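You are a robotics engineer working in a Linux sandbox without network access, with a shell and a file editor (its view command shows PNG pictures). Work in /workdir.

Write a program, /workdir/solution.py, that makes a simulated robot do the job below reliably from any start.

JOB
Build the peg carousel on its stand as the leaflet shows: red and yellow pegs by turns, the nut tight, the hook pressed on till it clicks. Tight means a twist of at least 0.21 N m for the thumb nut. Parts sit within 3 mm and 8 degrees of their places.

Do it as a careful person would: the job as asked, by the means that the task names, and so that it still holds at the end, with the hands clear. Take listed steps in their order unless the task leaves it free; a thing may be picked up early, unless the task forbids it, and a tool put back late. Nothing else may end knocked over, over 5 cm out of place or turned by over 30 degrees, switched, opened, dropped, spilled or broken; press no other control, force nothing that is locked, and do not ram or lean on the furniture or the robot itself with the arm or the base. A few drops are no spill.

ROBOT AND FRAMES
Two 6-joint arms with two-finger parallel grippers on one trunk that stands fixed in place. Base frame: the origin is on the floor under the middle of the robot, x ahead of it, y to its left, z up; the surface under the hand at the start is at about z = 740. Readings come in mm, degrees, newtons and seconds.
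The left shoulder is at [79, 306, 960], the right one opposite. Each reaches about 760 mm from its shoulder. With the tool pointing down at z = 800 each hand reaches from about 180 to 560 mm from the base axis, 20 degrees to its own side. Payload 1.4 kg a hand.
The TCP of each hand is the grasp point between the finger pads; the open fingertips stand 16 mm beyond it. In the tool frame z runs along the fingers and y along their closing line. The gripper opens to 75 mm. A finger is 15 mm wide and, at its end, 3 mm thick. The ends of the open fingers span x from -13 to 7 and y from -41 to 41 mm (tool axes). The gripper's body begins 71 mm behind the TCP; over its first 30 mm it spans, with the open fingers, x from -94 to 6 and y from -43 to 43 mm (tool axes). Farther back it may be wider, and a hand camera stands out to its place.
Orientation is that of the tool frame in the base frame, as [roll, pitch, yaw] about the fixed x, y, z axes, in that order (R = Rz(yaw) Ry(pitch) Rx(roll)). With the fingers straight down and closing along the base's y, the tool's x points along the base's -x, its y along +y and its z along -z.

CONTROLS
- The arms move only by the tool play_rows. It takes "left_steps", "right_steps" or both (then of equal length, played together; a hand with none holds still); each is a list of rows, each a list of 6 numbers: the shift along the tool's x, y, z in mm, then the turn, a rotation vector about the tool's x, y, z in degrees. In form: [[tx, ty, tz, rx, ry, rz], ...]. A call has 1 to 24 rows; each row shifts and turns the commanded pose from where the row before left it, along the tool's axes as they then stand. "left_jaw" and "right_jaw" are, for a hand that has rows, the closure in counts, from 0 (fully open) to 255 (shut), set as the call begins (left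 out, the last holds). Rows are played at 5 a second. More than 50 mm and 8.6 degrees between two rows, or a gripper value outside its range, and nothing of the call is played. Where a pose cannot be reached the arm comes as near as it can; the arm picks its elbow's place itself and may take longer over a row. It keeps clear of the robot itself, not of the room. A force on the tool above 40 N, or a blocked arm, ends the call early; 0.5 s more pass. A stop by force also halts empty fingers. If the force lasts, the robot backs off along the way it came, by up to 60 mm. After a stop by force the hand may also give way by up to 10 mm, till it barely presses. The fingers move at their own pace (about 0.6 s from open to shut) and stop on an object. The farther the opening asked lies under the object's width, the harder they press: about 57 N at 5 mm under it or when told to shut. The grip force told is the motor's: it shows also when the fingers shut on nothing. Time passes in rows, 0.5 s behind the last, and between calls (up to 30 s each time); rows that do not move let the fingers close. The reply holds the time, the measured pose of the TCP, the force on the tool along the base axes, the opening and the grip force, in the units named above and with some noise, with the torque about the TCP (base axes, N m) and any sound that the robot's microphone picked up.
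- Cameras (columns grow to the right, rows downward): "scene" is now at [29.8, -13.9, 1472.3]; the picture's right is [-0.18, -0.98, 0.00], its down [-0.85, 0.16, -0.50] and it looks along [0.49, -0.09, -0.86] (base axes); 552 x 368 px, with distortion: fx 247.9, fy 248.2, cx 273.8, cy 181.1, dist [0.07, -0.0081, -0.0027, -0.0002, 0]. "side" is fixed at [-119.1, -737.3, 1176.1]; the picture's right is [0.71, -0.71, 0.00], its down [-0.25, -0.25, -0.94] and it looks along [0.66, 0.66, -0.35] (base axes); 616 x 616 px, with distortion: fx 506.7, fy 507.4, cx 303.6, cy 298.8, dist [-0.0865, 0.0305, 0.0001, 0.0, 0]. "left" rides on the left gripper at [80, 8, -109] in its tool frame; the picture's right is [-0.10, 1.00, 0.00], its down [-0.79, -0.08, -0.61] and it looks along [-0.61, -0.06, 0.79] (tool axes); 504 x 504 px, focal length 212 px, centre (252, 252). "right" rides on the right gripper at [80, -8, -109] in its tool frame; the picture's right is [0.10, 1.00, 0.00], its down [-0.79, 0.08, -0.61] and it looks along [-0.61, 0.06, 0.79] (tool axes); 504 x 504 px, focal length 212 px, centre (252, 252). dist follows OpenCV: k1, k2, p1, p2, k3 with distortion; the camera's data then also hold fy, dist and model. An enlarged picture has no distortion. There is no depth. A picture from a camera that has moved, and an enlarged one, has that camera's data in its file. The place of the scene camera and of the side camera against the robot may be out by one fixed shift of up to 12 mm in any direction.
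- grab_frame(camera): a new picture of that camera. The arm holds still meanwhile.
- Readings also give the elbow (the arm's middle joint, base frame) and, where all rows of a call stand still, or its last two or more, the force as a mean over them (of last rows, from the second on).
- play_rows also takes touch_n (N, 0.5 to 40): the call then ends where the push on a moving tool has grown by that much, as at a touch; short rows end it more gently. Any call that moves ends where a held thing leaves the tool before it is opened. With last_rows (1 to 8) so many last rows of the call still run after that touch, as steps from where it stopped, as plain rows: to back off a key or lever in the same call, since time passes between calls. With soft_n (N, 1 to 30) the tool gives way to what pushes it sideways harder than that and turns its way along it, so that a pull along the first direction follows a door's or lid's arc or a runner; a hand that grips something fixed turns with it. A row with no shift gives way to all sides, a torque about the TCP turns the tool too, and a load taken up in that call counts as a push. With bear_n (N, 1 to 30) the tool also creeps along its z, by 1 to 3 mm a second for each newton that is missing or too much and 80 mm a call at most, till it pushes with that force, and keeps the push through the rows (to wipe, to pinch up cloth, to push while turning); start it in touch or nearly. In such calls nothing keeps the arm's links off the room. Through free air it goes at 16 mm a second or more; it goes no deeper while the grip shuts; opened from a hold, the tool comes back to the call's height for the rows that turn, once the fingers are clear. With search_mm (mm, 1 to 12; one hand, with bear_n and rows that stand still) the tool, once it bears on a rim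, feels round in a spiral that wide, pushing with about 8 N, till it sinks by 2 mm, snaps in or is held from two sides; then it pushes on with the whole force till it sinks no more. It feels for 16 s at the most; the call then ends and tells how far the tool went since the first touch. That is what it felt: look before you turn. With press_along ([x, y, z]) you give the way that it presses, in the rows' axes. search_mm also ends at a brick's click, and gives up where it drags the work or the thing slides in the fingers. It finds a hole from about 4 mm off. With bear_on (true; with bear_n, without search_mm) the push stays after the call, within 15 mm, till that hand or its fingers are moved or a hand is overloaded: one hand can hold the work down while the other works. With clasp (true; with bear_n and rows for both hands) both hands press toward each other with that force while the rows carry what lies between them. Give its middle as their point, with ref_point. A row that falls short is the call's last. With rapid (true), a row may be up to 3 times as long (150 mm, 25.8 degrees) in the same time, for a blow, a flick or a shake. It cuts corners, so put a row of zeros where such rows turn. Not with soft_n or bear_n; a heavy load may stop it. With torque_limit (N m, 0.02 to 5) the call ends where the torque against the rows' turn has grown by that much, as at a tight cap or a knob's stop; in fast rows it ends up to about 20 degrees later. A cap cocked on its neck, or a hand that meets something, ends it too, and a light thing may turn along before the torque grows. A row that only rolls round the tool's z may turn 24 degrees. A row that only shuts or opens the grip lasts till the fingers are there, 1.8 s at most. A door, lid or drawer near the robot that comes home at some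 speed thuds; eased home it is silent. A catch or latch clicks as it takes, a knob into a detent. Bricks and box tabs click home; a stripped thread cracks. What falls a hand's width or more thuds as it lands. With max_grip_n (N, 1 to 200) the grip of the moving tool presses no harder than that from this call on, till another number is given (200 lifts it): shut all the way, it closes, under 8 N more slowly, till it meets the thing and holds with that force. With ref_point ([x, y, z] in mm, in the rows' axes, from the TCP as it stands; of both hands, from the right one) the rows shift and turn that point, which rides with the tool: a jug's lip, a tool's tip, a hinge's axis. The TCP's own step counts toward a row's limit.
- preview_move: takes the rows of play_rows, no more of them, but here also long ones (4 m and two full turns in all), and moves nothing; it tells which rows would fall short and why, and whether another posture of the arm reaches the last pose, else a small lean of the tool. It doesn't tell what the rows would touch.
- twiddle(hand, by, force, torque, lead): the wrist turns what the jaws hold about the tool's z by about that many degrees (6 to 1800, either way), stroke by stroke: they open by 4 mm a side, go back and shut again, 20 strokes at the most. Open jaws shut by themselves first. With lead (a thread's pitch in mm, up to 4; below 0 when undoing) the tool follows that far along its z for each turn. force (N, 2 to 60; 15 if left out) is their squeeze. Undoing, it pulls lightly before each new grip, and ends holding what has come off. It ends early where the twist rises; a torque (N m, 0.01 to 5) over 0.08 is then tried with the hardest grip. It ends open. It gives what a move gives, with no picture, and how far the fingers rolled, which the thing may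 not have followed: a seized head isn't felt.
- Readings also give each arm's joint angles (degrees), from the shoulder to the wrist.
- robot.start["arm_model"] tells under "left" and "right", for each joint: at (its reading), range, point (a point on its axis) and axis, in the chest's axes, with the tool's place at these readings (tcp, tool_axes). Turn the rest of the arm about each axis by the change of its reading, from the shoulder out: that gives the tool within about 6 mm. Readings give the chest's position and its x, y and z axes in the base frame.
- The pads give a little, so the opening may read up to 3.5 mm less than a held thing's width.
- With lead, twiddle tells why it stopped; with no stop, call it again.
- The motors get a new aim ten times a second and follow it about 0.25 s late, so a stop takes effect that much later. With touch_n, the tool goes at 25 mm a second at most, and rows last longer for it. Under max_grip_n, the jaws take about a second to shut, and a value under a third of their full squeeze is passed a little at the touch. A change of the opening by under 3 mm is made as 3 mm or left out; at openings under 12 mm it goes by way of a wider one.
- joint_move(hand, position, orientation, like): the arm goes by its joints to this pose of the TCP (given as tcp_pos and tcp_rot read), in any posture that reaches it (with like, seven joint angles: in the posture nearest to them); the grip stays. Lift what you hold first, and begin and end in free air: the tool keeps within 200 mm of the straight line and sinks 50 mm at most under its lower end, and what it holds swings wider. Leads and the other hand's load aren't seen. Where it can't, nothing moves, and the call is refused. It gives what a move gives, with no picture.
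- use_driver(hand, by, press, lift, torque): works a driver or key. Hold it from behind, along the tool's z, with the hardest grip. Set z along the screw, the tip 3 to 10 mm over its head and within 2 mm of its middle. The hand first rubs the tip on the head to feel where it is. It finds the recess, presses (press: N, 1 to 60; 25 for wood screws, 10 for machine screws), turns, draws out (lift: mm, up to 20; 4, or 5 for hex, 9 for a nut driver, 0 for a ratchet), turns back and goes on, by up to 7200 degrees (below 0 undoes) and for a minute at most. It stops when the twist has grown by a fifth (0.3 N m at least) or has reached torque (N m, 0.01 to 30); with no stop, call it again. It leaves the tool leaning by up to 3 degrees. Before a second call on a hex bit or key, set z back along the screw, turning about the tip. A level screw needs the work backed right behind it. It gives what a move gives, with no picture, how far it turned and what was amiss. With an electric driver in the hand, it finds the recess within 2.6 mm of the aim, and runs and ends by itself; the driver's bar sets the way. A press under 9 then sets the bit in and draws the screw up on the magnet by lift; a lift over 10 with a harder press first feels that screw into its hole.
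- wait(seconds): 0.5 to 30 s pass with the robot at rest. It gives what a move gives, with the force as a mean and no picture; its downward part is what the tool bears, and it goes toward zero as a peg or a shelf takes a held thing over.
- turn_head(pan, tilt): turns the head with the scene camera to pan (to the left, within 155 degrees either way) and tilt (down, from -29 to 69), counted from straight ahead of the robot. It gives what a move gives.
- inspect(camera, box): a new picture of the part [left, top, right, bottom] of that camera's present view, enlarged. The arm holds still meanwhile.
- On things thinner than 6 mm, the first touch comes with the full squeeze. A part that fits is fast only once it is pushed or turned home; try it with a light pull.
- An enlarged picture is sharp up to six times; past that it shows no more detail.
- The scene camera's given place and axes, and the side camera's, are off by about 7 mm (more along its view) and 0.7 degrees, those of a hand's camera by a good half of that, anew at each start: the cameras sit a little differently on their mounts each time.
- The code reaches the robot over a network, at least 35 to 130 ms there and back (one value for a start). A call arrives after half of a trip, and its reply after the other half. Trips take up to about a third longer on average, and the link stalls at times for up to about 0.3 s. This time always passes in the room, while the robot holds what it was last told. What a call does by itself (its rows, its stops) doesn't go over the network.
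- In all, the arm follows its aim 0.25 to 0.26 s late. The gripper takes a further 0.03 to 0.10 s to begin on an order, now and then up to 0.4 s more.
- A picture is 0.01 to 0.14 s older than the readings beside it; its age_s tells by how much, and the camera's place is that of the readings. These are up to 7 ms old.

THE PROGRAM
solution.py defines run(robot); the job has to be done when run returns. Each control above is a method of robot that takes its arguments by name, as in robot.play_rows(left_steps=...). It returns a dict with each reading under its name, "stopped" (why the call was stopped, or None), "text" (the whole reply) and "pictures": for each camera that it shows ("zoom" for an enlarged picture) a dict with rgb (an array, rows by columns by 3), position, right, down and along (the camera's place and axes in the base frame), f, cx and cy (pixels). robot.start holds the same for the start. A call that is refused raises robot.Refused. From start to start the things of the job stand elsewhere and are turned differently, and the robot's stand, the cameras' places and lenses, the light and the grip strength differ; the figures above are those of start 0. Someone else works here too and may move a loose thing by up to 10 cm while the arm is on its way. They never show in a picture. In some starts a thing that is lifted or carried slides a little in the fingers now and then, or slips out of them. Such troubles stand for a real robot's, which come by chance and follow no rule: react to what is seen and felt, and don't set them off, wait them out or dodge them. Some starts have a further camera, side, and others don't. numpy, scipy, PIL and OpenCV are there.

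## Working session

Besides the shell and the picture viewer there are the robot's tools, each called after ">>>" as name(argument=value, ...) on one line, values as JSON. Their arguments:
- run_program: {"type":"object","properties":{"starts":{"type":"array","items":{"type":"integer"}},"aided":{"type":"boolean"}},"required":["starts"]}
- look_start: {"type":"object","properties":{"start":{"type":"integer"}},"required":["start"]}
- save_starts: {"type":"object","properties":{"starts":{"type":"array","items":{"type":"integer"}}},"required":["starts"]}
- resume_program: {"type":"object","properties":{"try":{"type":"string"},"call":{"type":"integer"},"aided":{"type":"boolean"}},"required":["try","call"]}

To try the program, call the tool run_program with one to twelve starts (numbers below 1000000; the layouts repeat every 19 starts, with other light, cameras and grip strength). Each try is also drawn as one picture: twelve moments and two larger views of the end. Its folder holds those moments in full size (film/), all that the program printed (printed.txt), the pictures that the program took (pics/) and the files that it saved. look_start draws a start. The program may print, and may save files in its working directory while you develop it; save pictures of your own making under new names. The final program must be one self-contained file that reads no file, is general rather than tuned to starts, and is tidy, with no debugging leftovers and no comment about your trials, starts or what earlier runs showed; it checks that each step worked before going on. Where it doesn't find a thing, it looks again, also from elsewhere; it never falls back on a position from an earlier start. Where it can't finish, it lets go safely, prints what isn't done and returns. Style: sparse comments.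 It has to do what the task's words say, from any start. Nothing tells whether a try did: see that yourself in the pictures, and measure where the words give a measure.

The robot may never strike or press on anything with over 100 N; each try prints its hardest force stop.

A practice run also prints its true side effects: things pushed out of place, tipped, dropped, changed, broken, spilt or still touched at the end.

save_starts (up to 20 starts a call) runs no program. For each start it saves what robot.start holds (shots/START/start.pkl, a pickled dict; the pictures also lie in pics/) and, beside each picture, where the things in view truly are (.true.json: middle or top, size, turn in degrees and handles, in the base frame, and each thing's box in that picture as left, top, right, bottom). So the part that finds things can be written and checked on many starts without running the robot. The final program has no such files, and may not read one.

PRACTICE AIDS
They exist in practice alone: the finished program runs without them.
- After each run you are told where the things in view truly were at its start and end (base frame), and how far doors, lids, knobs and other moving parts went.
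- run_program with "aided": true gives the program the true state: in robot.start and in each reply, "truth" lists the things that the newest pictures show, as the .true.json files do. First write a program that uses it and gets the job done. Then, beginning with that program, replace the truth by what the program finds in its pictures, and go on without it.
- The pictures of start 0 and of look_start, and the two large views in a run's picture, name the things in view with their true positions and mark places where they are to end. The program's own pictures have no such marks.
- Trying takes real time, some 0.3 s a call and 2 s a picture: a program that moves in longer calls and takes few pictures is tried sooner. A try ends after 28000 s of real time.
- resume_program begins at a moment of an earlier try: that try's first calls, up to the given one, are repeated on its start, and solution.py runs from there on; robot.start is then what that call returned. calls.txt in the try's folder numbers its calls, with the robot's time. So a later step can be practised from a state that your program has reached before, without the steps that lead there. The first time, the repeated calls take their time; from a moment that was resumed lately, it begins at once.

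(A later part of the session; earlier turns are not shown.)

```bash
cd /workdir; grep -vE "shows|STATE" runs/031_start46/out.txt | awk '$1>=457 && $1<=590' | cut -c1-210; cat src/k_fasten.py
```

```text
457 829s held cover ['0.76'] [ 0.19  0.02  0.69 -0.06 -0.05  0.11] 0.76 1.0  [v127]
457 829s plan cover held  right fit 0.4 cpu 0.2 
457 829s travel right 16 -7.4 [ 26.  17. 109.   5.   3.   2.] 
459 833s held cover ['0.84'] [-0.07  0.06  0.25  0.05 -0.04  0.05] 0.84 1.0  [v128]
461 834s look right sup 0.83 0.83 n 1214 tries 0 doubt 4 [-0.58  0.2  -0.12 -0.18  0.01  0.24]  [v129]
461 834s watch left 2.6 1.8 [ 0.21 -0.9  -0.38] 280.0 [ 0.87  0.39 -0.3 ] 
461 834s travel left 35 -12.1 [-26.  29.  80.  38.  34.  38.] 
464 843s look left sup 0.76 0.76 n 1137 tries 0 doubt 4 [-0.49 -0.24 -0.03  0.03 -0.03  0.05]  [v130]
466 843s anchor 0.72 [ 0.04 -0.07 -0.   -0.    0.01 -0.02] ('0.71 1.0', array([ 0.12, -0.4 , -0.24])) ('0.72 1.0', array([ 0.2 , -0.08, -0.2 ])) 
466 843s held cover ['0.88'] [-0.03  0.14 -0.2   0.07  0.3   0.03] 0.92 1.0 0.84 1.0  [v131] [v132]
473 850s anchor 0.62 [-0.32 -0.22 -0.    0.   -0.   -0.32] ('0.63 1.0', array([-0.09, -1.01,  0.35])) ('0.59 0.6', array([-0.88, -0.18, -0.69])) 
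473 850s held cover ['0.86'] [-1.18 -0.11  0.66  0.13 -0.32 -0.06] 0.90 1.0 0.82 1.0  [v133] [v134]
473 850s enter ('cover', 0) left 0.8 q2 113 [0.91 0.41] [ 0.19 -0.3  -0.46] [-2.58 -1.07 25.84] [-0.87 -0.5  26.24 -0.59  0.85  0.45] [-4.6 -0.9 -1.1] 
474 853s down [ 1.07  1.19  0.58  0.1  -0.13  0.07] [-0.2  1.1  2.4] 
478 856s anchor 0.77 [ 0.01  0.1   0.01 -0.    0.01  0.17] ('0.79 1.0', array([ 0.12, -0.7 , -0.02])) ('0.75 1.0', array([-0.04,  0.49,  0.67])) 
478 856s sits ('cover', 0) 0.90 [ 0.61  0.32 -0.19 -0.05 -0.04  0.  ]  [v135] [v136]
478 856s plan nut [  38. -175.    5.]  right fit 1.8 cpu 0.4 
478 856s travel left 35 -18.4 [ 95. -10. 105.  80.   0.   0.] 
481 867s travel right 22 -7.8 [ 1. 54. 60. 61.  5. 73.] 
482 872s in sight 1.00 
483 872s look right sup 0.78 0.78 n 684 tries 0 doubt 4 [-0.18  0.12  1.07  0.18 -0.17 -0.02]  [v137]
484 872s examine nut mean 0.57 sup 0.71 1 [-0.4  -0.43 -0.44 -1.   -0.84 -0.3 ]  [v138]
490 881s at 0.7 [-0.67 -0.52 -0.5  -0.03 -0.04  0.04] [ 0.6 -0.3 -0.9] 
491 881s refit nut [  0.64   0.42 126.  ] [-0.09 -0.57  0.38  0.06  0.13  0.01]  [v139]
492 882s grip width 27.6 of 29.0 [-0.51 -0.22 -0.92 -0.18 -0.2   0.03] 
493 884s lift [ 0.2   0.04 -3.29  0.01  0.05  0.  ] [ 0.6 -1.  -1.8] 
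494 885s lift [-1.55  0.03 -3.01  0.01  0.05 -0.02] [-2.7 -0.1 -3.2] 
495 885s held nut ['0.99'] [-0.25  0.09  0.01 -0.01  1.01  0.01] 0.99 1.0  [v140]
495 885s plan nut held  right fit 1.1 cpu 0.2 
495 885s travel right 27 -12.1 [ 25.  55.  38.  75.  -4. -22.] 
498 892s held nut ['1.00'] [ 0.39  0.04  0.19 -0.11 -2.42  0.  ] 1.00 1.0  [v141]
500 894s look right sup 0.84 0.84 n 1247 tries 0 doubt 4 [-1.9  -0.5  -1.09  0.01 -0.08 -0.27]  [v142]
500 894s watch left 4.2 2.1 [ 0.85 -0.31 -0.43] 280.0 [ 0.4   0.48 -0.78] 
500 894s travel left 33 -27.6 [-36.  12. 129. -20.  10. -86.] 
503 902s look left sup 0.91 0.91 n 1046 tries 0 doubt 4 [-0.61  0.57 -1.3   0.37  0.14 -0.25]  [v143]
505 902s anchor 0.65 [ 0.02 -0.04  0.    0.    0.   -0.1 ] ('0.68 1.0', array([ 0.62, -0.39, -0.31])) ('0.61 0.8', array([-0.08,  0.06,  0.18])) 
505 902s held nut ['0.93'] [ 0.15 -0.25 -0.34 -0.24  0.18  0.03] 0.87 1.0 1.00 1.0  [v144] [v145]
514 911s anchor 0.61 [-0.16  0.03 -0.    0.    0.   -0.1 ] ('0.83 0.6', array([ 0.07, -0.31, -0.33])) ('0.48 1.0', array([-0.28,  0.31,  0.13])) 
514 911s held nut ['0.88'] [ 0.35 -0.3  -0.21 -0.14 -0.96  0.01] 0.84 1.0 0.92 1.0  [v146] [v147]
514 911s enter ('nut', 0) left 0.3 q2 39 [0.91 0.41] [ 0.25 -0.04 -0.24] [ 0.34  0.63 10.53] [ 0.63  0.38 10.72  0.48  0.26  0.28] [-12.8  -5.9  -2.3] 
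517 914s anchor 0.60 [-0.02 -0.12  0.    0.   -0.    0.07] ('0.72 0.7', array([ 0.5 , -0.7 , -0.33])) ('0.51 0.9', array([-0.06,  0.15,  0.32])) 
517 914s held nut ['0.86'] [-0.44  0.15  0.01 -0.24  2.63  0.03] 0.82 1.0 0.90 1.0  [v148] [v149]
517 914s down [ 0.01  0.09  8.8  -1.18  1.53 -0.15] [8. 3. 5.] 
521 918s anchor 0.49 [ 0.03 -0.32  0.    0.01 -0.    0.19] ('0.74 0.8', array([-0.04, -0.26,  0.26])) ('0.28 1.0', array([ 1.43,  1.66, -0.2 ])) 
521 918s sits ('nut', 0) 0.42 [ 1.79  1.93  0.16  0.6  -0.14  0.  ]  [v150] [v151]
521 918s TROUBLE a nut does not sit  
521 918s travel left 33 -32.6 [ 95. -10. 105.  80.   0.   0.] 
523 928s travel right 32 -77.0 [-95. -10. 105.  80.   0.   0.] 
538 936s scene 0.86 
538 936s board [-0.1   0.04 -0.06 -0.04  0.03 -0.02  0.01  0.01] 
538 936s hub [-0.02 -0.23 -0.   -0.   -0.    0.09] [ 0.81  0.52 64.  ] 
538 936s survey [('hook', [0.0, -227.0, 8.0], 0), ('red', [-87.0, -378.0, 31.0], 0), ('red', [-39.0, -286.0, 11.0], 1), ('red', [-88.0, -206.0, 32.0], 0), ('yellow', [-129.0, -175.0, 32.0], 0), ('yellow', [-124
538 936s plan nut [ -1.  -1. 103.]  right fit 1.5 cpu 2.7 
539 949s travel right 29 -77.0 [25. 41. 62. 59.  1.  7.] 
541 956s in sight 0.94 
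542 956s look right sup 0.90 0.90 n 1321 tries 0 doubt 4 [ 0.52  0.81 -0.1   0.1  -0.03 -0.04]  [v153]
543 956s examine nut mean 0.40 sup 0.80 0 [ 1.9   0.77 -1.78  0.27 -0.08  0.02]  [v154]
551 965s at 0.4 [ 0.27  0.31 -0.34  0.14 -0.22 -0.  ] [1.5 2.1 0.9] 
552 965s refit nut [  0.94   0.21 135.  ] [ 0.35  1.49  0.87 -0.27  0.25 -0.02]  [v155]
553 966s grip width 27.6 of 29.0 [-0.69 -1.46 -1.82  0.38 -0.38 -0.03] 
554 968s lift [-2.11 -1.   -5.27 -0.31  0.66  0.02] [-2.6 -0.9 -3.7] 
555 969s lift [-0.77 -0.21 -2.51 -0.22  0.58  0.1 ] [-7.8 -3.5 -3.9] 
556 969s held nut ['0.95'] [ 0.98  0.23 -0.32  0.19 -0.06 -0.05] 0.95 1.0  [v156]
556 969s plan nut held  right fit 1.5 cpu 0.2 
556 969s travel right 10 -1.0 [25. 46. 54. 66. 11. 47.] 
558 972s held nut ['1.00'] [ 0.19 -0.07 -0.44 -0.27  0.53  0.06] 1.00 1.0  [v157]
560 973s look right sup 0.28 0.28 n 1298 tries 15 doubt 4 [0. 0. 0. 0. 0. 0.]  [v158]
560 973s TROUBLE the right camera does not find the stand  
561 980s plan nut held aside right stop 4.0 cpu 2.2 
561 980s travel right 12 -1.4 [54. 53. 68. 49. 13. 63.] 
562 985s relax 
565 988s relax 
567 990s TROUBLE the right hand is held back  
567 990s plan nut held aside right stop 3.8 cpu 2.0 
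567 990s travel right 12 -1.5 [52. 45. 83. 33.  4. 15.] 
568 995s relax 
571 998s relax 
573 1000s TROUBLE the right hand is held back  
573 1000s plan nut held aside right stop 3.7 cpu 2.2 
573 1000s travel right 11 -0.4 [ 49.  42.  88.  30.  -4. -13.] 
575 1005s look right sup 0.37 0.37 n 532 tries 15 doubt 4 [0. 0. 0. 0. 0. 0.]  [v159]
575 1005s TROUBLE the right camera does not find the stand  
575 1005s plan nut held aside right stop 3.9 cpu 1.9 
575 1005s travel right 9 -16.0 [ 49.  52.  70.  43. -12. -46.] 
577 1012s look right sup 0.61 0.61 n 380 tries 4 doubt 6 [-1.   -2.12 -1.95 -0.49 -0.14 -0.43]  [v160]
578 1012s held nut ['0.51', '0.81'] [ -0.91   1.07   0.77   1.11 -16.17   0.09] 0.81 1.0  [v161]
578 1012s poor grip (np.float64(1.8855636194167193), np.float64(16.20707833987088)) 11.28833019865747 
578 1012s TROUBLE a part could not be put down  
578 1012s plan nut held aside right stop 3.4 cpu 2.0 
578 1012s travel right 5 -11.3 [ 48.  62.  51.  63.  -2. -48.] 
580 1017s look right sup 0.30 0.30 n 694 tries 15 doubt 4 [0. 0. 0. 0. 0. 0.]  [v162]
580 1017s TROUBLE the right camera does not find the stand  
580 1017s plan nut held aside right stop 3.3 cpu 1.9 
580 1017s travel right 11 -16.0 [ 55.  55.  65.  57.  -1. -84.] 
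582 1025s look right sup 0.42 0.42 n 388 tries 15 doubt 7 [0. 0. 0. 0. 0. 0.]  [v163]
583 1025s held nut ['0.78'] [ 0.16 -0.05  0.41  0.08 -1.78  0.02] 0.78 1.0  [v164]
586 1032s travel right 47 -35.7 [-95. -10. 105.  80.   0.   0.] 


# ---------------------------------------------------------------- fitting parts

# The point of a part that goes in first, how far it goes in, and how well it has to be aimed.
MATE = {'arm': (0, 0, -10.4), 'red': (0, 0, -50), 'yellow': (0, 0, -50), 'cover': (0, 0, 0), 'nut': (0, 0, 0), 'hook': (0, 0, 0)}
ENTRY = {'arm': 10.4, 'red': 50.2, 'yellow': 50.2, **{kind: STUD_TOP - z for kind, z in STACK.items()}}
SLACK = {'arm': 0.35, 'red': 0.7, 'yellow': 0.7, 'cover': 0.45, 'nut': 0.45, 'hook': 0.4}
# A part feels for its hole on a line through it: how far out, how high over the rim, and the push outward and up.
SWEEP = np.array([(-2, 2.5, 0, 0), (-2, 1.2, 0, 0), (-2, 0, 0, 0), (-2, -0.8, 0, -1.5), (-2, -0.8, 0.5, -3), (-1.2, -0.8, 1.2, -3.5),
                  (-0.4, -0.8, 1.2, -3.5), (0.4, -0.8, 1.2, -3.5), (1.2, -0.8, 1.2, -3.5), (2, -0.8, 1.2, -3.5)])
DIP = np.array([(0, high, 0, 0) for high in np.linspace(2.5, -7.5, 7)])
# How high over its place a part stays till it is screwed or pressed home.
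PROUD = {'nut': 8.7, 'hook': 3.0}
PITCH, TWIST, WRIST_FRICTION = 1.5, 0.29, 0.08


def nut_grip(tilt):
    """A grip that keeps the fingertips above the nut's underside."""
    R = rot(EY, tilt) @ DOWN
    return pose(R, [0, 0, 2.2 + 6 * abs(R[2, 0])] - R @ [1, 0, TIP])


def angles(first, last):
    return np.linspace(first, last, int(abs(last - first) / 8) + 2)[1:]


class Fitter(Handler):
    """Fits parts to the carousel, screws the nut down and presses the hook home."""

    def seat(self, place, seat):
        """Where a pose on the ideal carousel lies on the real one. A seat with no place is one in the rack."""
        base = self.socket(place)
        return (base.T @ inv(PLACES['arm'][base.place][0]) if base else self.world.hub if place else STILL) @ seat

    def sight(self, eyes, place, seat):
        """Look at the part in the last of some hands and at its place. Returns the tool's pose for the part to sit there."""
        arm = eyes[-1]
        part = arm.held
        mouth = apply(self.seat(place, seat), MATE[part.kind]) + EZ * ENTRY[part.kind]
        views = self.anchored(eyes, place, np.r_[apply(arm.load(), part.shape.corners), round_about(mouth, 12)], [(part.shape, arm.load())])
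        if not self.see_held(arm, views):
            raise Trouble(f'a {part.kind} is not seen in the fingers')
        return self.seat(place, seat) @ arm.grip

    def hover(self, arm, place, seat):
        """Bring the held part over its place, and the other hand to watch. Returns the hands that see it."""
        part, other, T = arm.held, self.other(arm), self.seat(place, seat)
        self.park(other)
        q, margin = arm.joints(shifted(np.array([T] * 3), np.c_[HOVER[part.kind] + np.array([20, 10, 0])] * EZ) @ arm.grip)
        self.travel(arm, q[np.r_[margin[:2] > 1, True].argmax()])
        self.see_held(arm)
        q, margin = arm.joints(shifted(T, EZ * HOVER[part.kind]) @ arm.grip)
        if margin > 0 and self.room(arm, q[None])[0] > 2:
            arm.line(arm.tool(q))
        self.look(arm)
        mouth = apply(T, MATE[part.kind]) + EZ * ENTRY[part.kind]
        points = np.r_[apply(arm.load(), SKINS[part.shape][::30]), round_about(mouth + 8 * EZ, 5)]
        watched = self.watch(other, points, self.world.bodies(), mouth - (arm.tool() @ arm.mount)[:3, 3])
        return [other, arm][not watched:]

    def lower(self, eyes, place, seat, target, drop):
        """Try the held part in its place, and lower it to the end if it goes in. Returns whether it did, and its height."""
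        arm = eyes[-1]
        kind = arm.held.kind

        def off(T):
            return offset_from(arm.tool(), T, apply(inv(arm.grip), MATE[kind]))[:3]

        point, steps, axes = apply(inv(arm.grip), MATE[kind]), DIP if kind in PEGS else SWEEP, np.array([arm.outward(target), EZ])
        path = shifted(np.array([target] * len(steps)), steps[:, :2] @ axes + ENTRY[kind] * EZ)
        arm.line(path[0], step=4)
        left = arm.settle(path[0], point, near=(0.9, SLACK[kind], 1.2), lean=0.8)
        e0 = offset_from(arm.tool(), path[0], point)  #DBG
        if left > 6:
            note('held back', e0)  #DBG
            return False, off(target)[2]
        arm.follow([q + arm.lead(q, point, push @ axes) for q, push in zip(arm.joints(path[1:])[0], steps[1:, 2:])], free=False)
        e1 = offset_from(arm.tool(), target, point)  #DBG
        target = self.sight(eyes, place, seat)
        note('enter', place, 'left %.1f' % left, 'q2 %.0f' % arm.q[2], axes[0][:2], e0[:3], e1[:3], offset_from(arm.tool(), target, apply(inv(arm.grip), MATE[kind])), arm.force)  #DBG
        if off(target)[2] > ENTRY[kind] - 2.5 or np.hypot(*off(target)[:2]) > 6:
            return False, off(target)[2]
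        arm.line(shifted(target, EZ * (drop if kind in PEGS else -2.0)), step=3, free=False)
        if abs(off(target)[2] - drop) > 2.5:
            target = self.sight(eyes, place, seat)
        note('down', offset_from(arm.tool(), target, apply(inv(arm.grip), MATE[kind])), arm.force)  #DBG
        return off(target)[2] < PROUD.get(kind, drop) + 4.5 and np.hypot(*off(target)[:2]) < 6, off(target)[2]

    def fit(self, arm, place, seat, drop):
        """Put the held part in its place, let go and see that it sits. Returns False if its grip won't do for that."""
        part, planned = arm.held, self.seat(place, seat) @ arm.grip
        with self.trying(arm, planned):
            eyes = self.hover(arm, place, seat)
            for attempt in range(7):
                target = self.sight(eyes, place, seat)
                low = shifted(target, EZ * drop)[None]
                if gripper_room(low, arm.width, self.world.cloud())[0] < 0 or arm.joints(low)[1] < 0 or gap(planned, target)[1] > 25:
                    note('poor grip', gap(planned, target), gripper_room(low, arm.width, self.world.cloud()), arm.joints(low)[1])  #DBG
                    self.planner.failed[arm.hand].append(target)
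                    arm.line(shifted(arm.tool(), EZ * 12))
                    return False
                search = SLACK[part.kind] * min(attempt // 2, 2) * (rot(EZ, 137.5 * attempt) @ EX)
                entered, high = self.lower(eyes, place, seat, shifted(target, search), drop)
                if entered:
                    break
                arm.line(shifted(arm.tool(), EZ * (ENTRY[part.kind] + 5 - min(high, ENTRY[part.kind]))), step=2)
            else:
                raise Trouble(f'a {part.kind} does not go in')
            if part.kind == 'hook':
                part.fast = self.press_home(arm)
            self.release(arm, shifted(self.seat(place, seat), EZ * high * (part.kind == 'nut')), place)
            if not self.sits(part, eyes):
                raise Trouble(f'a {part.kind} does not sit')
        return True

    def bear(self, arm, point, forces):
        """Bear down with a point of the tool, with each of some forces in turn."""
        lead = arm.lead(arm.q, point, -EZ)
        arm.play([arm.q + lead * f + np.where(lead > 0, arm.lag[1], arm.lag[0]) * np.minimum(np.abs(lead) * f, 1) for f in forces])

    def press_home(self, arm):
        """Press the held hook down. Returns whether it clicked."""
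        point, heard = inv(arm.grip)[:3, 3], self.rig.clicks
        T0 = arm.tool()  #DBG
        with contextlib.suppress(Trouble):
            for force in range(6, 34, 3):
                self.bear(arm, point, [force - 2, force - 1, force])
                note('press', force, offset_from(arm.tool(), T0, point), arm.force, arm.moment)  #DBG
                if self.rig.clicks > heard:
                    break
            self.bear(arm, point, [force * 0.6, force * 0.3, 0])
        return self.rig.clicks > heard

    def best_stroke(self):
        """The hand and grip that turn the nut farthest in one go, with the first and the last angle."""
        yaws, cloud, best = np.arange(-360.0, 360, 5), self.world.cloud(), (-NEVER, None)
        for arm in self.arms.values():
            for tilt in np.arange(-45, 46, 5):
                T = pose(rot(EZ, yaws), apply(self.world.hub, EZ * STACK['nut'])) @ nut_grip(tilt)
                q, margin = arm.joints(T)
                fine = (margin > 5) & (arm.joints(shifted(T, 40 * EZ))[1] > 0) & (self.world.wrist_room(arm.hand, q) > 15)
                if fine.any():
                    fine[fine] = gripper_room(shifted(T[fine], 6 * EZ), 46, cloud) > 3
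                for first, last in np.flatnonzero(np.diff(np.r_[0, fine, 0])).reshape(-1, 2):
                    failures = sum(unlike(T[first:last], X).min() < 0.5 for X in self.planner.failed[arm.hand])
                    worth = min(yaws[last - 1] - yaws[first], 190) - abs(tilt) - 2 * max(50 - q[last - 1, 2], 0) - 40 * failures
                    if last - first > 6:
                        best = max(best, (worth, (arm, nut_grip(tilt), yaws[last - 1], yaws[first])), key=lambda b: b[0])
        if best[1] is None:
            raise Trouble('no hand can turn the nut')
        return best[1]

    def see_nut(self, arm, nut):
        """Find how high the nut is on the stud. Returns whether it was seen."""
        self.look(arm)
        seen = self.refit(nut, [self.zoom(arm, round_about(nut.centre, 20))], spread([1, 1, 3], 1))
        nut.T = pose(None, nut.T[:3, 3])
        return seen

    def tighten(self, nut):
        """Run the nut down with a light grip, then twist it tight in small steps."""
        arm, grip, first, last = self.best_stroke()
        note('stroke', arm.hand, to_vec(grip), first, last)  #DBG

        def at(yaws, sink=0.0):
            return shifted(pose(rot(EZ, yaws), nut.T[:3, 3]) @ grip, np.multiply.outer(-np.asarray(sink), EZ))

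        self.park(self.other(arm))
        with self.trying(arm, at(first)):
            arm.jaw(46)
            self.travel(arm, arm.joints(at(first, -30))[0])
            self.see_nut(arm, nut)
            arm.line(at(first), step=5)
            force, before, unseen, stiff = 40, np.inf, 0, False
            for _ in range(60):
                unseen = 0 if self.see_nut(arm, nut) else unseen + 1
                left = nut.T[2, 3] - STACK['nut']
                firm, before = stiff or left < 1.0 or (left < 1.8 and before - left < 0.15), left
                if unseen > 2 or not any(arm.settle(at(first), near=(1.0, 1.0, 0.7), lean=1.0) < most for most in (1.5, 2.5, 3.5)):
                    raise Trouble('the fingers do not get round the nut')
                e0 = offset_from(arm.tool(), at(first), ORIGIN)  #DBG
                arm.jaw(0, force if firm else 10)
                note('regrip', 'gap %.2f' % left, firm, e0, offset_from(arm.tool(), at(first), ORIGIN), arm.width, arm.squeeze)  #DBG
                if firm:
                    twist, end = self.twist(arm, at, first, last)
                    force = min(force + 10, 80) if twist > 0.12 else force
                else:
                    twist, (stiff, end) = 0, self.spin(arm, at, first, max(last, first - (left - 0.4) / PITCH * 360))
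                arm.jaw(46)
                if twist >= TWIST:
                    arm.line(shifted(arm.tool(), 30 * EZ), step=6)
                    for part in self.world.parts:
                        part.fast |= bool(part.place)
                    return
                nut.T = shifted(nut.T, -EZ * min((first - end) / 360 * PITCH, max(left, 0)))
                arm.follow(arm.joints(at(angles(end, first), -1.0))[0])
            raise Trouble('the nut does not get tight')

    def spin(self, arm, at, first, last):
        """Turn the lightly gripped nut in one go. Returns whether it was too stiff for that, and the angle reached."""
        yaws = angles(first, last)
        path = arm.joints(at(yaws, (first - yaws) / 360 * PITCH))[0]
        try:
            arm.follow([q + arm.lead(q, ORIGIN, -2.0 * EZ) for q in path], free=False)
        except Trouble:
            return True, yaws[np.abs(path - arm.q).sum(1).argmin()]
        note('turned', first - last, offset_from(arm.tool(), at(last), ORIGIN), arm.force, arm.moment, arm.width)  #DBG
        return False, last

    def twist(self, arm, at, yaw, last):
        """Turn the gripped nut step by step. Returns the twist that it stood, beyond the wrist's friction, and the angle."""
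        felt, most = [0.0, 0.0], 0.0
        while yaw > last + 3 and most < TWIST and most - max(felt[-4:]) < 0.08:
            yaw = max(yaw - (10 if max(felt[-2:]) < 0.1 and len(felt) > 4 else 3.5), last)
            try:
                arm.follow([arm.joints(at(yaw))[0]], free=False)
            except Trouble:
                return max(most, 0.15), yaw
            felt.append(arm.moment[2] - WRIST_FRICTION)
            most = max(most, np.mean(felt[-3:]))
            note('twist', yaw, '%.2f' % felt[-1], offset_from(arm.tool(), at(yaw), ORIGIN), arm.width)  #DBG
        return most, yaw
```

View /workdir/runs/031_start46/film.png

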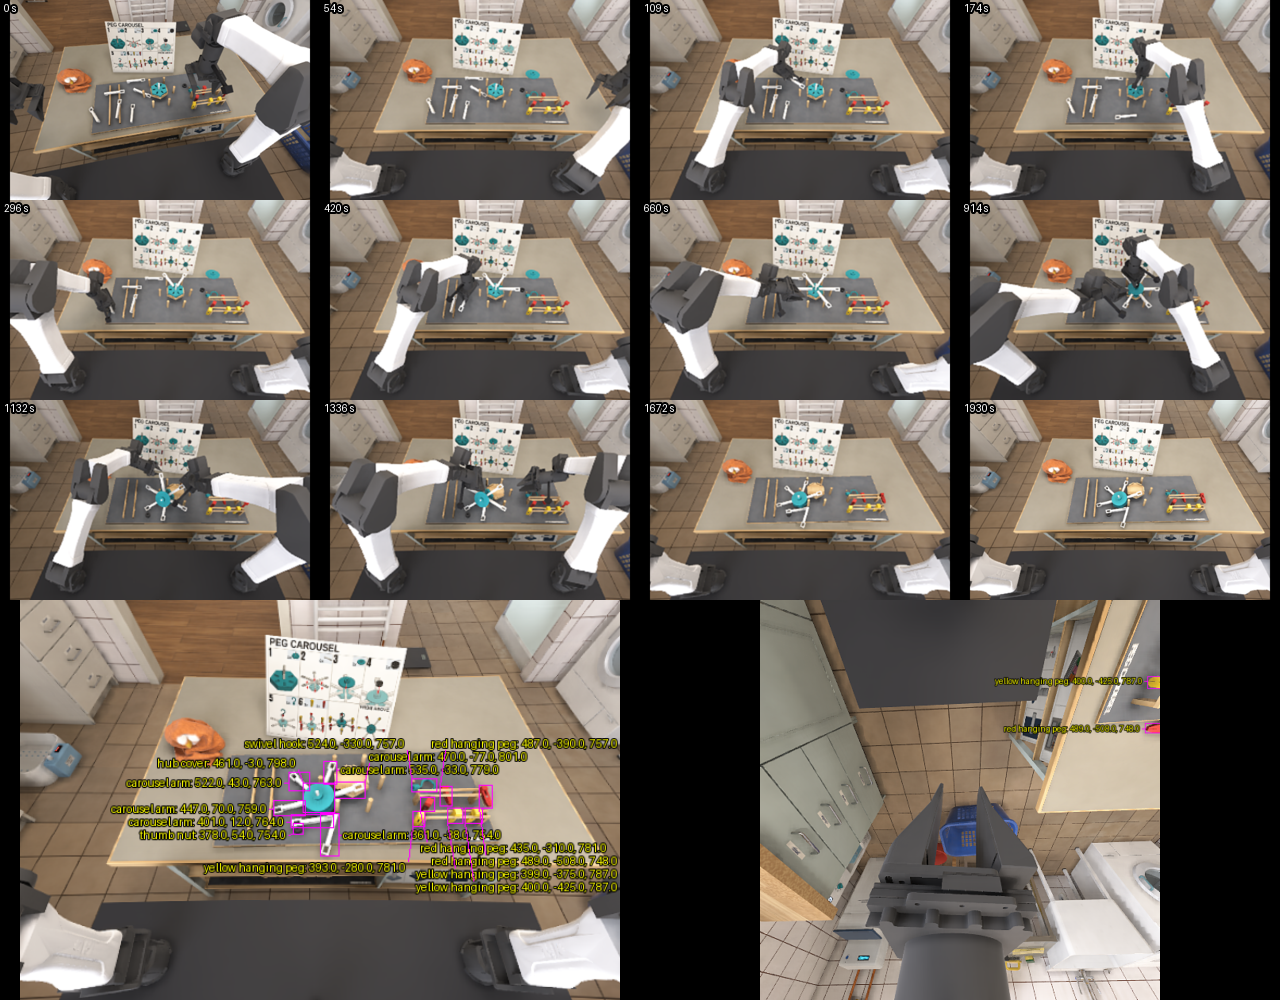

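```bash
cd /workdir; cat src/i_see.py
```

```text
# ---------------------------------------------------------------- looking and moving

PARK = {hand: np.array([side * 95, -10, 105, 80, 0, 0.0]) for hand, side in zip(HANDS, (1, -1))}
LIFTS = [np.zeros(6)] + [a * np.array(v) for a in (5, 10, 16, 24, 34) for v in ((0, -1, 0, 0.6, 0, 0), (0, -1.9, 1.5, 0.4, 0, 0))]
RISKY = 9.0
# A hand that watches looks past its fingertips.
GAZE = rot(EX, 15) @ EZ
POSTS = np.array([rot(EZ, yaw) @ rot(EY, -tilt) @ DOWN @ rot(EZ, roll) for yaw in range(0, 360, 15)
                  for tilt in range(15, 76, 15) for roll in range(-90, 91, 45)])
SEARCH_SPOTS = np.array([[x, y, 0.0] for x in (-110, 130) for y in (-380, -130, 130, 380)])


def ease(s):
    s = np.clip(s, 0, 1)
    return s * s * (3 - 2 * s)


def round_about(points, margin):
    return (np.reshape(points, (-1, 1, 3)) + block(*[(-margin, margin)] * 3)).reshape(-1, 3)


class Worker:
    """Surveys the table, looks with the hands and moves them about."""

    def __init__(self, robot):
        self.rig = Rig(robot)
        self.arms = self.rig.arms
        self.world = self.planner = self.scene = self.head = None
        self.last_seen, self.duds = [], {kind: [] for kind in SHAPES}
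        self.frame = np.array(robot.start['pictures']['scene']['rgb'].shape[1::-1])
        self.rng = np.random.default_rng(1)

    def other(self, arm):
        return self.arms[OTHER[arm.hand]]

    def begin(self):
        for hand, arm in self.arms.items():
            arm.follow(np.linspace(arm.q, PARK[hand], 17)[1:])
        for pan, tilt in ((0, 57), (20, 52), (-20, 52), (0, 45), (0, 65)):
            self.rig.call('turn_head', pan=pan, tilt=tilt)
            wide = self.rig.picture('scene', [0, 0, *self.frame])
            with contextlib.suppress(Trouble):
                self.rig.kit = find_kit(wide)
                break
        else:
            raise Trouble('the stand is not seen')
        self.scene = View(wide, inv(self.rig.kit) @ camera_pose(wide))
        white_balance(self.scene)
        self.survey()
        for arm in self.arms.values():
            self.calibrate(arm)

    def scene_view(self):
        """An enlarged picture of the whole work area from the head."""
        wide = self.rig.picture('scene', [0, 0, *self.frame])
        uv = View(wide, self.scene.T).pixel(block(WORK_X, WORK_Y, (TABLE_Z, 80)))
        low, high, tile = np.maximum(uv.min(0), 0), np.minimum(uv.max(0), self.frame), np.array([120, 80])
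        counts = np.ceil((high - low - tile) / (tile - 15)).astype(int) + 1
        corners = [np.linspace(a, b, n).astype(int) for a, b, n in zip(low, high - tile, counts)]
        tiles = [self.rig.picture('scene', [x, y, x + tile[0], y + tile[1]]) for x in corners[0] for y in corners[1]]
        others = self.world.bodies()[2:] if self.world else []
        view = View(mosaic(wide, tiles), self.scene.T, self.scene.gains, things=others)
        white_balance(view)
        for anew in (False, True):
            if anew:
                view.T = inv(find_kit(wide)) @ camera_pose(wide)
            support = fit_camera(view, [(STAND, STILL)], others, inv(view.T)[:3, 3], [(view.T, spread(8, 1))], [10, 6, 3, 2, 2])[1]
            note('scene', '%.2f' % support)  #DBG
            if support > 0.5:
                break
        self.scene = view
        return view

    def follow_kit(self):
        """Take note if the head sees that the kit's board has been shifted."""
        corners, head = rectangle(MAT_X, MAT_Y, 0), inv(self.rig.kit) @ self.head
        rays = apply(inv(self.scene.T), corners) @ head[:3, :3].T
        seen = head[:3, 3] - rays * head[2, 3] / rays[:, 2:]
        note('board', (seen - corners)[:, :2].ravel())  #DBG
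        if np.linalg.norm(seen - corners, axis=1).max() > 3:
            a, b = corners - corners.mean(0), seen - seen.mean(0)
            R = rot(EZ, np.degrees(np.arctan2(np.cross(a, b)[:, 2].sum(), (a * b).sum())))
            self.rig.kit = self.rig.kit @ pose(R, seen.mean(0) - R @ corners.mean(0))
            self.world.move_kit(self.rig.kit)
            for arm in self.arms.values():
                arm.cal.P[6:8, 6:8] += np.diag([25.0, 25.0])

    def survey(self):
        """Park the hands, check what is built and find all loose parts."""
        for arm in self.arms.values():
            self.park(arm)
        view = self.scene_view()
        if self.world is None:
            self.world, self.head = World(self.rig.kit, find_clutter(view)), self.rig.kit @ view.T
            self.planner = Planner(self.arms, self.world)
        self.follow_kit()
        world = self.world
        others = [b for b in world.built() if b[0] is not HUB]
        T, _, support = fit_body([view], HUB, world.hub, [(STILL, spread([1.5, 1.5, 0.05], [0.05, 0.05, 4]))], [8, 4, 2], others)
        note('hub', to_vec(T), support)  #DBG
        if support[0] > 0.4:
            world.move_hub(T)
        doubtful = [p for p in world.parts if p.place and not p.fast and not self.shows(view, p)]
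        before, world.parts = [p for p in world.parts if not p.place], [p for p in world.parts if p.place]
        self.find_loose(view, before)
        if doubtful:
            for part in doubtful:
                self.check(part)
            before += [p for p in doubtful if not p.place]
            world.parts = [p for p in world.parts if p.place]
            self.find_loose(view, before)
        note('survey', [(p.kind, p.centre.round().tolist(), len(p.rivals)) for p in world.parts if not p.place], view=view, bodies=world.bodies())  #DBG

    def find_loose(self, view, before):
        world, hidden = self.world, out_of_bounds(view, self.world.clutter)
        for kind, count in COUNTS.items():
            old, count = [p for p in before if p.kind == kind], count - sum(p.kind == kind for p in world.parts)
            found = find_parts(view, kind, count, world.bodies(), hidden, [p.lay for p in old], self.duds[kind])
            for part in found:
                part.moves = max((p.moves for p in old if np.linalg.norm(apply(p.lay, p.shape.centre) - part.centre) < 25), default=0)
            # What the head doesn't see may be hidden, and is taken to be there till a hand has looked.
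            unseen = [p for p in old if p.T is not None and all(np.linalg.norm(p.centre - new.centre) > 25 for new in found)
                      and not any(same_pose(kind, p.T, T) for T in self.duds[kind])]
            world.parts += (found + unseen)[:count]
        self.last_seen = before + self.last_seen

    def search(self, kinds):
        """Look with the hands for parts that the head doesn't see, first where one was last. Returns whether one was found."""
        world = self.world
        spots = [apply(p.lay, p.shape.centre) for p in self.last_seen if p.kind in kinds]
        vacant = [spot for n, spot in enumerate(spots) if all(np.linalg.norm(spot - other) > 40 for other in spots[:n])]
        for spot in vacant[:3] + list(self.rng.permutation(SEARCH_SPOTS)):
            arm = self.arms[HANDS[int(apply(self.rig.kit, spot)[1] < 0)]]
            posts = (self.outlook(arm, spot, 220, tilt, roll) for tilt in (-15, 0, 15, 30) for roll in self.rng.permutation([-50, 0, 50]))
            q = next((q for q in posts if q is not None), None)
            if q is None:
                continue
            self.park(self.other(arm))
            arm.jaw(75)
            self.travel(arm, q)
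            self.look(arm)
            view = self.hand_view(arm, [92, 92, 412, 412])
            hidden = out_of_bounds(view, world.clutter)
            found = [part for kind in kinds for part in
                     find_parts(view, kind, COUNTS[kind] - sum(p.kind == kind for p in world.parts), world.bodies(), hidden,
                                [p.lay for p in self.last_seen if p.kind == kind][:6], self.duds[kind])
                     if balanced(*part.body, world.bodies())]
            note('search', spot.round(), [(p.kind, p.centre.round().tolist()) for p in found], view=view, bodies=[p.body for p in found])  #DBG
            if found:
                world.parts += found
                return True
        for kind in kinds:
            self.duds[kind].clear()
        return False

    def shows(self, view, part):
        """Whether the head sees a part in its place."""
        T, _, support = fit_body([view], part.shape, part.T, [(part.T, spread(1.5, 3))], [5, 2.5], self.world.bodies(part))
        off = np.linalg.norm(view.pixel(apply(T, part.shape.corners)) - view.pixel(apply(part.T, part.shape.corners)), axis=1).max()
        note('shows', part.place, '%.1f px' % off, support)  #DBG
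        return support[0] > 0.45 and off < 5

    def check(self, part):
        """Look at a built part with both hands."""
        eyes, across = [], ORIGIN
        for arm in self.arms.values():
            if self.watch(arm, apply(part.T, SKINS[part.shape][::20]), self.world.bodies(part), across):
                eyes.append(arm)
                across = part.centre - (arm.tool() @ arm.mount)[:3, 3]
        self.sits(part, eyes)
        for arm in eyes:
            self.park(arm)

    def sits(self, part, eyes):
        """Whether a part sits in its place, as some hands see it. If not, it counts as loose again."""
        views = self.anchored(eyes, part.place, apply(part.T, part.shape.corners), [part.body], part)
        support, T, _ = self.locate(views, part.shape, part.T, doubt_of([1.5, 1.5, 2.5], 3), lambda _: self.world.bodies(part))
        off = offset_from(T, part.T, part.shape.centre)
        if part.kind not in ('arm', *PEGS):
            off[5] = 0
        note('sits', part.place, '%.2f' % support, off, views=views, bodies=[(part.shape, T)])  #DBG
        play = 1.4 if part.kind in (*PEGS, 'hook', 'nut') else 1.0
        if support > 0.5 and np.linalg.norm(off[:3]) < 2.0 * play and np.linalg.norm(off[3:]) < 5 * play:
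            return True
        part.place, part.fast = None, False
        if support > 0.5:
            part.T = part.lay = T
        return False

    def socket(self, place):
        """The part that takes a peg, or None."""
        return next((p for p in self.world.parts if place and place[0] in PEGS and p.place == ('arm', place[1])), None)

    def anchored(self, eyes, place, points, hiding, *without):
        """Enlarged views of some points and of what bears a place, with their cameras put right against that."""
        world, base = self.world, self.socket(place)
        if not place:
            return [self.zoom(arm, round_about(points, 10)) for arm in eyes]
        if base:
            shape, T, doubt = base.shape, base.T, doubt_of([0.7, 1.0, 0.4], [0.4, 0.4, 1.0], base.T)
        else:
            shape, T, doubt = HUB, world.hub, doubt_of([0.8, 0.8, 0.1], [0.1, 0.1, 2.0])
        views = [self.zoom(arm, round_about(np.r_[points, apply(T, shape.corners)], 6)) for arm in eyes]
        hiding = hiding + [b for b in world.bodies(base, *without) if b[0] is not HUB or base]
        support, X, fits = self.locate(views, shape, T, doubt, lambda _: hiding, 1.3)
        note('anchor', '%.2f' % support, offset_from(X, T, shape.centre), *[('%.2f %.1f' % f[1:], offset_from(f[0], X, shape.centre)[:3]) for f in fits])  #DBG
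        if support > 0.4:
            for view, (seen, met, shown) in zip(views, fits):
                if met > 0.42 and shown > 0.3:
                    view.T = X @ inv(seen) @ view.T
            if base:
                base.T = X
            else:
                world.move_hub(X)
        return views

    def locate(self, views, shape, T, doubt, hiding, error=0.25):
        """The pose near T that suits all views best. Returns its edge support, the pose and each view's own fit."""
        views, best = [view.shaded(shape.solids[0].colour) for view in views], (-NEVER, 0.0, T, [])
        for attempt in range(14 * bool(views)):
            jolt = self.rng.multivariate_normal(np.zeros(6), doubt) * (attempt >= len(views)) * (1 + attempt / 10)
            first = attempt % len(views)
            X, fits = fuse(views[first:] + views[:first], shape, T, doubt * (1 + 2 * jolt.any()),
                           nudged(T, jolt, apply(T, shape.centre)), hiding, error)
            fits, off = [fits[view] for view in views], offset_from(X, T, shape.centre)
            support, shown = np.array([fit[1:] for fit in fits]).T
            worth = shown @ (support - 0.4) - 0.004 * off @ np.linalg.solve(doubt, off)
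            if worth > best[0] + 0.02:
                best = (worth, shown @ support / max(shown.sum(), 0.5), X, fits)
                weakest = support[shown > 0.3].min(initial=1)
            if weakest > 0.75 - attempt / 60:
                break
        return best[1:]

    def refit(self, part, views, info):
        """Fit a part's pose anew, if the views show it well enough."""
        views, px = [view.shaded(COLOURS[part.kind]) for view in views], window(views[-1], part.centre, 1)[2]
        T, _, support = fit_body(views, part.shape, part.T, [(part.T, info)],
                                 np.clip(np.array([4, 2, 1]) * px, 2.5, 20), self.world.bodies(part))
        note('refit', part.kind, support, offset_from(T, part.T, part.shape.centre), view=views[-1], bodies=[(part.shape, T)])  #DBG
        if support[0] > 0.4:
            part.T = T
        return support[0] > 0.4

    # ---- hand cameras

    def hand_view(self, arm, box=None):
        other, held = self.other(arm), [(a.held.shape, a.load()) for a in self.arms.values() if a.held]
        return View(self.rig.picture(arm.hand, box), arm.tool() @ arm.mount, arm.gains, gripper_bodies(inv(arm.mount), arm.width),
                    gripper_bodies(other.tool(), other.width) + [(CAMERA, other.tool())], self.world.bodies() + held)

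    def zoom(self, arm, points):
        """An enlarged picture of some points."""
        f, middle, full = arm.lens
        C = apply(inv(arm.tool() @ arm.mount), points)
        uv = np.clip(f * C[:, :2] / np.maximum(C[:, 2:], 1) + middle, 0, full)
        size = int(np.clip(np.ptp(uv, axis=0).max() + 8, full / 5, full))
        corner = np.clip((uv.min(0) + uv.max(0) - size) / 2, 0, full - size).astype(int)
        return self.hand_view(arm, [*corner, *(corner + size)])

    def look(self, arm):
        """Find where a hand truly is from the stand in its picture. Returns whether enough of that was in view."""
        kit, world = self.rig.kit, self.world
        covariance = arm.cal.expect(arm.q, kit)
        view = self.hand_view(arm)
        arm.gains = white_balance(view)
        expected, sigma, tcp = view.T, np.sqrt(np.diag(covariance)), inv(arm.mount)[:3, 3]
        doubt = view.f * (np.linalg.norm(sigma[:3]) / 200 + np.radians(np.linalg.norm(sigma[3:])))
        reaches = [r for r in (22, 14, 9) if r < 2 * doubt] + [6, 4, 2.5]
        other, best = self.other(arm), (0.0, 0.0, None, None)
        blind = list(view.blind)  #DBG
        hiding = [p.body for p in world.loose()] + ([(other.held.shape, other.load())] if other.held else [])
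        view.blind += [(arm.held.shape, inv(arm.grip @ arm.mount))] if arm.held else []
        for attempt in range(16):
            if attempt in (1, 5):
                covariance = arm.cal.expect(arm.q, kit, 2.0 if attempt == 1 else 4.0)
                reaches = [16, 10, 6, 4, 2.5] if attempt == 1 else [28, 18, 12, 6, 4, 2.5]
            jolt = self.rng.multivariate_normal(np.zeros(6), covariance) * (attempt > 1) * (1 + 0.05 * attempt)
            view.T = nudged(expected, jolt, arm.tool()[:3, 3])
            info, support, count = fit_camera(view, world.built(), hiding, tcp, [(expected, np.linalg.inv(covariance))], reaches)
            off = offset_from(view.T, expected, tcp)
            worth = support - 0.003 * max(off @ np.linalg.solve(covariance, off) - 12, 0)
            if count > 40 and worth > best[0] - 0.02 * (attempt in (1, 5)):
                best = (worth, support, view.T, info)
            if best[0] > 0.68 or doubt < 12 and (count < 30 or attempt > 3 and (best[0] > 0.55 or count < 100)):
                break
        if best[0] > 0.5:
            arm.cal.learn(arm.q, kit, best[2] @ inv(arm.mount), best[3])
        view.T, view.blind = arm.tool() @ arm.mount, blind  #DBG
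        note('look', arm.hand, 'sup %.2f %.2f n %d tries %d doubt %.0f' % (best[0], best[1], count, attempt, doubt), offset_from(view.T, expected, tcp), view=view, bodies=world.bodies())  #DBG
        if best[0] < 0.4 and count > 150:
            raise Trouble(f'the {arm.hand} camera does not find the stand')
        return best[0] > 0.5

    def fit_mount(self, arm):
        """The edge support and the camera's place on the hand, as the fingers in its picture have it."""
        view = self.hand_view(arm, [162, 162, 342, 342])
        view.T, view.blind, view.others, view.things = arm.mount, [], [], []
        grey = view.image.mean(2)
        view.maps[DARK] = ramp(grey, *(np.percentile(grey, [60, 8]) @ [[0.7, 0.3], [0.3, 0.7]])).astype(np.float32)
        fingers, doubt, best = gripper_bodies(STILL, arm.width)[1:], np.array([2.5, 3, 5.5]), (0.0, arm.mount)
        for attempt in range(14):
            view.T = arm.mount @ pose(None, self.rng.normal(0, doubt) * (attempt > 0))
            support = fit_camera(view, fingers, [], ORIGIN, [(arm.mount, spread(doubt, 0.3, arm.mount))], [32, 24, 14, 8, 4, 3])[1]
            best = max(best, (support, view.T), key=lambda b: b[0])
            if best[0] > 0.86 - 0.02 * attempt and best[0] > 0.72:
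                break
        view.T = best[1]  #DBG
        note('mount', arm.hand, to_vec(inv(arm.mount) @ view.T), '%.2f' % best[0], attempt, view=view, bodies=fingers)  #DBG
        return best

    def outlook(self, arm, spot, distance, tilt, roll=0.0):
        """The joints at which a hand's camera looks at a spot, or None."""
        way = spot - apply(inv(self.rig.kit), ARM_BASE[arm.hand])
        R = rot(EZ, np.degrees(np.arctan2(way[1], way[0]))) @ rot(EY, -tilt) @ DOWN @ rot(EZ, roll)
        q, margin = arm.joints(pose(R, spot - R @ arm.mount[:3, 2] * distance))
        return q if margin > 3 and self.room(arm, q[None])[0] > 14 else None

    def calibrate(self, arm):
        side = 1 if arm.hand == 'left' else -1
        if arm.width < 74:
            arm.jaw(75)
        best = (0.0, arm.mount)
        for x, y, tilt in ((-70, 510, -5), (-120, 500, -15), (20, 520, 0), (-70, 560, 10), (190, 250, 5), (-100, 200, 0), (0, 300, 10)):
            q = self.outlook(arm, np.array([x, side * y, TABLE_Z]), 190, tilt)
            if q is not None and best[0] < 0.72:
                self.travel(arm, q)
                best = max(best, self.fit_mount(arm), key=lambda b: b[0])
        arm.mount = best[1]
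        located = 0
        for y, distance, tilt, roll in ((40, 230, 5, 0), (130, 190, 25, 60), (130, 190, 10, -60), (0, 170, 30, 0), (200, 200, 0, 0), (0, 260, 15, 0)):
            q = self.outlook(arm, np.array([-30, side * y, 40]), distance, tilt, roll)
            if q is not None and located < 3:
                with contextlib.suppress(Trouble):
                    self.travel(arm, q)
                    located += self.look(arm)
        if not located:
            raise Trouble(f'the {arm.hand} camera does not find the stand')
        self.park(arm)

    def watch(self, arm, points, hiding, across):
        """Bring a free hand to where it sees some points from the side, crosswise to a way. Returns whether it could."""
        rays = POSTS @ arm.mount[:3, :3] @ GAZE
        n = np.repeat(np.flatnonzero((rays[:, 2] < -0.22) & (rays[:, 2] > -0.75)), 3)
        rays, distance = rays[n], np.resize([280.0, 360, 450], len(n))
        eyes = points.mean(0) - rays * distance[:, None]
        q, margin = arm.joints(pose(POSTS[n], eyes - POSTS[n] @ arm.mount[:3, 3]))
        cost = (distance / 250 + 8 * (rays[:, 2] + 0.42) ** 2 + 2.5 * (unit(rays * [1, 1, 0]) @ unit(across * [1, 1, 0])) ** 2
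                + np.exp(-np.maximum(margin, 0) / 10) + np.abs(q - arm.q).max(1) / 200)
        links = link_points(arm.hand, q)[:, 2:]
        fine = (margin > 6) & ((links[..., 0] > 230) | (np.abs(links[..., 1]) > 280)).all(1)
        order = [n for n in np.argsort(cost) if fine[n]][:250]
        other, ranked = self.other(arm), []
        hiding = hiding + gripper_bodies(other.tool(), other.width) + [(CAMERA, other.tool())]
        for n in np.array(order)[self.room(arm, q[order]) > 19][:70] if order else ():
            if len(ranked) < 3 or cost[n] < min(ranked)[0]:
                hidden = [shape.hides(apply(inv(T), points), apply(inv(T), eyes[n]), 0) for shape, T in hiding]
                hidden += [solid.hides(points, eyes[n]) for solid in self.world.clutter]
                ranked.append((cost[n] + 5 * np.any(hidden, 0).mean(), n))
        for _, n in sorted(ranked)[:3]:
            note('watch', arm.hand, '%.1f %.1f' % (_, cost[n]), rays[n], distance[n], unit(across))  #DBG
            with contextlib.suppress(Trouble):
                self.travel(arm, q[n])
                self.look(arm)
                return True
        return False

    # ---- free motion

    def room(self, arm, path):
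        """The room that a hand and its load have at joint positions."""
        T, cloud, other = arm.tool(path), self.world.cloud(), self.other(arm)
        cloud = np.r_[cloud, gripper_cloud(other.tool(), other.width)]
        if other.held:
            cloud = np.r_[cloud, cloud_of([(other.held.shape, other.load())], 2.0)]
        room = [gripper_room(T, arm.width, cloud), floor_room(T, arm.width), self.world.wrist_room(arm.hand, path),
                arms_apart(arm.hand, path, other.q)]
        if arm.held:
            X = T @ inv(arm.grip)
            P = apply(X, arm.held.shape.corners)
            room += [part_room(arm.held.kind, X, cloud), (P[..., 2] - floor_height(P)).min(1)]
        return np.min(room, 0)

    def escapes(self, arm, q):
        """Straight ways from joint positions to where there is more room, the best first."""
        T, steps = arm.tool(q), np.arange(0, 99, 7.0)
        ways = np.r_[[EZ if arm.held else -T[:3, 2], -T[:3, 2]], EXITS, unit(COMPASS - 0.2 * EZ)]
        paths, margin = arm.joints(shifted(np.tile(T, (len(ways), len(steps), 1, 1)), ways[:, None] * steps[:, None]))
        room = self.room(arm, paths.reshape(-1, 6)).reshape(margin.shape)
        tightest = np.minimum.accumulate(np.where(margin > min(margin[0, 0], 0) - 0.5, room, -NEVER), 1)
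        worth = np.minimum(room, 30) - steps / 20 - np.maximum(min(room[0, 0], 12) - tightest, 0)
        worth[tightest < min(room[0, 0] - 1.5, 4)] = -NEVER
        worth[:, 0], found = -NEVER, []
        worth[0] += 6
        while len(found) < 2 and worth.max() > min(room[0, 0], 30):
            n, last = np.unravel_index(worth.argmax(), worth.shape)
            found.append(paths[n, :last + 1])
            worth[angle(ways, ways[n]) < 45] = -NEVER
        return found

    def wriggles(self, arm, q):
        """A way round corners from joint positions up into the open, if there is one."""
        shifts = np.moveaxis(np.mgrid[-13:14, -13:14, -2:13], 0, -1) * 7.0
        paths, margin = arm.joints(shifted(np.tile(arm.tool(q), (*shifts.shape[:3], 1, 1)), shifts))
        cell, room = (13, 13, 2), np.full(margin.shape, -NEVER)
        fine = margin >= min(margin[cell], 0)
        room[fine] = self.room(arm, paths[fine])
        price = np.where(room > min(room[cell] - 0.5, 2), 1 + np.maximum(9 - room, 0) ** 2 / 4, NEVER)
        left = np.where((room > 14) & (shifts[..., 2] == shifts[..., 2].max()), 0, NEVER)
        for _ in range(50):
            left = np.minimum(left, minimum_filter(left, 3, mode='nearest') + price)
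        path, steps = [q], np.mgrid[-1:2, -1:2, -1:2].reshape(3, -1).T
        while 0 < left[cell] < NEVER:
            near = np.clip(steps + cell, 0, np.array(left.shape) - 1)
            cell = tuple(near[left[tuple(near.T)].argmin()])
            path += [(path[-1] + paths[cell]) / 2, paths[cell]]
        return [np.array(path)] * (len(path) > 1)

    def way(self, arm, start, goal):
        """The joint path with the least lift that has room, and by how much it falls short of that."""
        s = np.linspace(0, 1, 160)[:, None]
        best = (NEVER, None)
        for lift in LIFTS:
            along = ease((s - 0.12) / 0.76) if lift.any() else s
            path = start + (goal - start) * along + lift * ease(np.minimum(s, 1 - s) / 0.3)
            path = np.clip(path, np.minimum(LOW, np.minimum(start, goal)), np.maximum(HIGH, np.maximum(start, goal)))
            T = fk(arm.hand, path)
            step = to_vec(inv(T[:-1]) @ T[1:])
            length = np.r_[0, np.cumsum(np.maximum(np.linalg.norm(step[:, :3], axis=1), 5.5 * np.linalg.norm(step[:, 3:], axis=1)))]

            def at(distances):
                return np.array([np.interp(distances, length, joint) for joint in path.T]).T

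            d = np.linspace(0, length[-1], int(length[-1] / 12) + 2)
            room = self.room(arm, at(d))
            wanted = np.minimum(14, np.minimum(room[0] + 0.2 * d, room[-1] + 0.2 * d[::-1]) - 1.5)
            short = (wanted - room).max() + RISKY * (room < np.minimum(wanted, 4) - 1.5).any()
            if short < best[0]:
                count = int(length[-1] / 30) + 3
                u = np.arange(1, count + 1) / count
                best = (short, at(length[-1] * (0.45 * u + 0.55 * ease(u))))
            if short <= 0:
                break
        return best

    def route(self, arm, goal, ends):
        """Like way, but with the ends that a method finds, and if need be through a posture high over the table."""
        outs, ins = (ends(arm, q) + [q[None]] for q in (arm.q, goal))

        def easiest(pairs):
            found = (NEVER, None)
            for out, into in pairs:
                if found[0] > 0:
                    short, path = self.way(arm, out[-1], into[-1])
                    found = min(found, (short, np.r_[out[1:], path, into[-2::-1]]), key=lambda f: f[0])
            return found

        best = easiest(itertools.product(outs, ins))
        for middle in ((0.0, 95.0, 60.0), (-20.0, 110.0, 60.0), (10.0, 60.0, 70.0), (0.0, 60.0, 30.0)):
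            via = np.r_[(arm.q[0] + goal[0]) / 2, middle, 0, (arm.q[5] + goal[5]) / 2][None]
            if best[0] > 0 and self.room(arm, via)[0] > 14:
                first, second = easiest((out, via) for out in outs), easiest((via, into) for into in ins)
                best = min(best, (max(first[0], second[0]), np.r_[first[1], second[1]]), key=lambda b: b[0])
        return best

    def travel(self, arm, goal):
        if np.abs(goal - arm.q).max() < 0.3:
            return
        if (goal < LOW - 3).any() or (goal > HIGH + 3).any():
            raise Trouble('a pose is out of reach')
        short, path = self.way(arm, arm.q, goal)
        for enough, ends in ((0, self.escapes), (RISKY, self.wriggles)):
            if short > enough:
                short, path = min((short, path), self.route(arm, goal, ends), key=lambda b: b[0])
        note('travel', arm.hand, len(path), '%.1f' % short, goal.round())  #DBG
        if short > RISKY:
            raise Trouble('no free way')
        path = np.r_[[arm.q], path, path[-1:]]
        try:
            arm.follow(path[1:])
            if np.abs(arm.q - np.clip(goal, LOW, HIGH)).max() > 4:
                raise Trouble(f'the {arm.hand} hand is held back')
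        except Trouble:
            reached = max(np.abs(path - arm.q).sum(1).argmin(), 1)
            arm.follow(path[max(reached - 2, 0):reached][::-1])
            raise

    def park(self, arm):
        """Take a hand away from the work; if the other one is in its way, that goes first."""
        if np.abs(arm.q - PARK[arm.hand]).max() > 4:
            try:
                self.travel(arm, PARK[arm.hand])
            except Trouble:
                for one in (self.other(arm), arm):
                    self.travel(one, PARK[one.hand])
```

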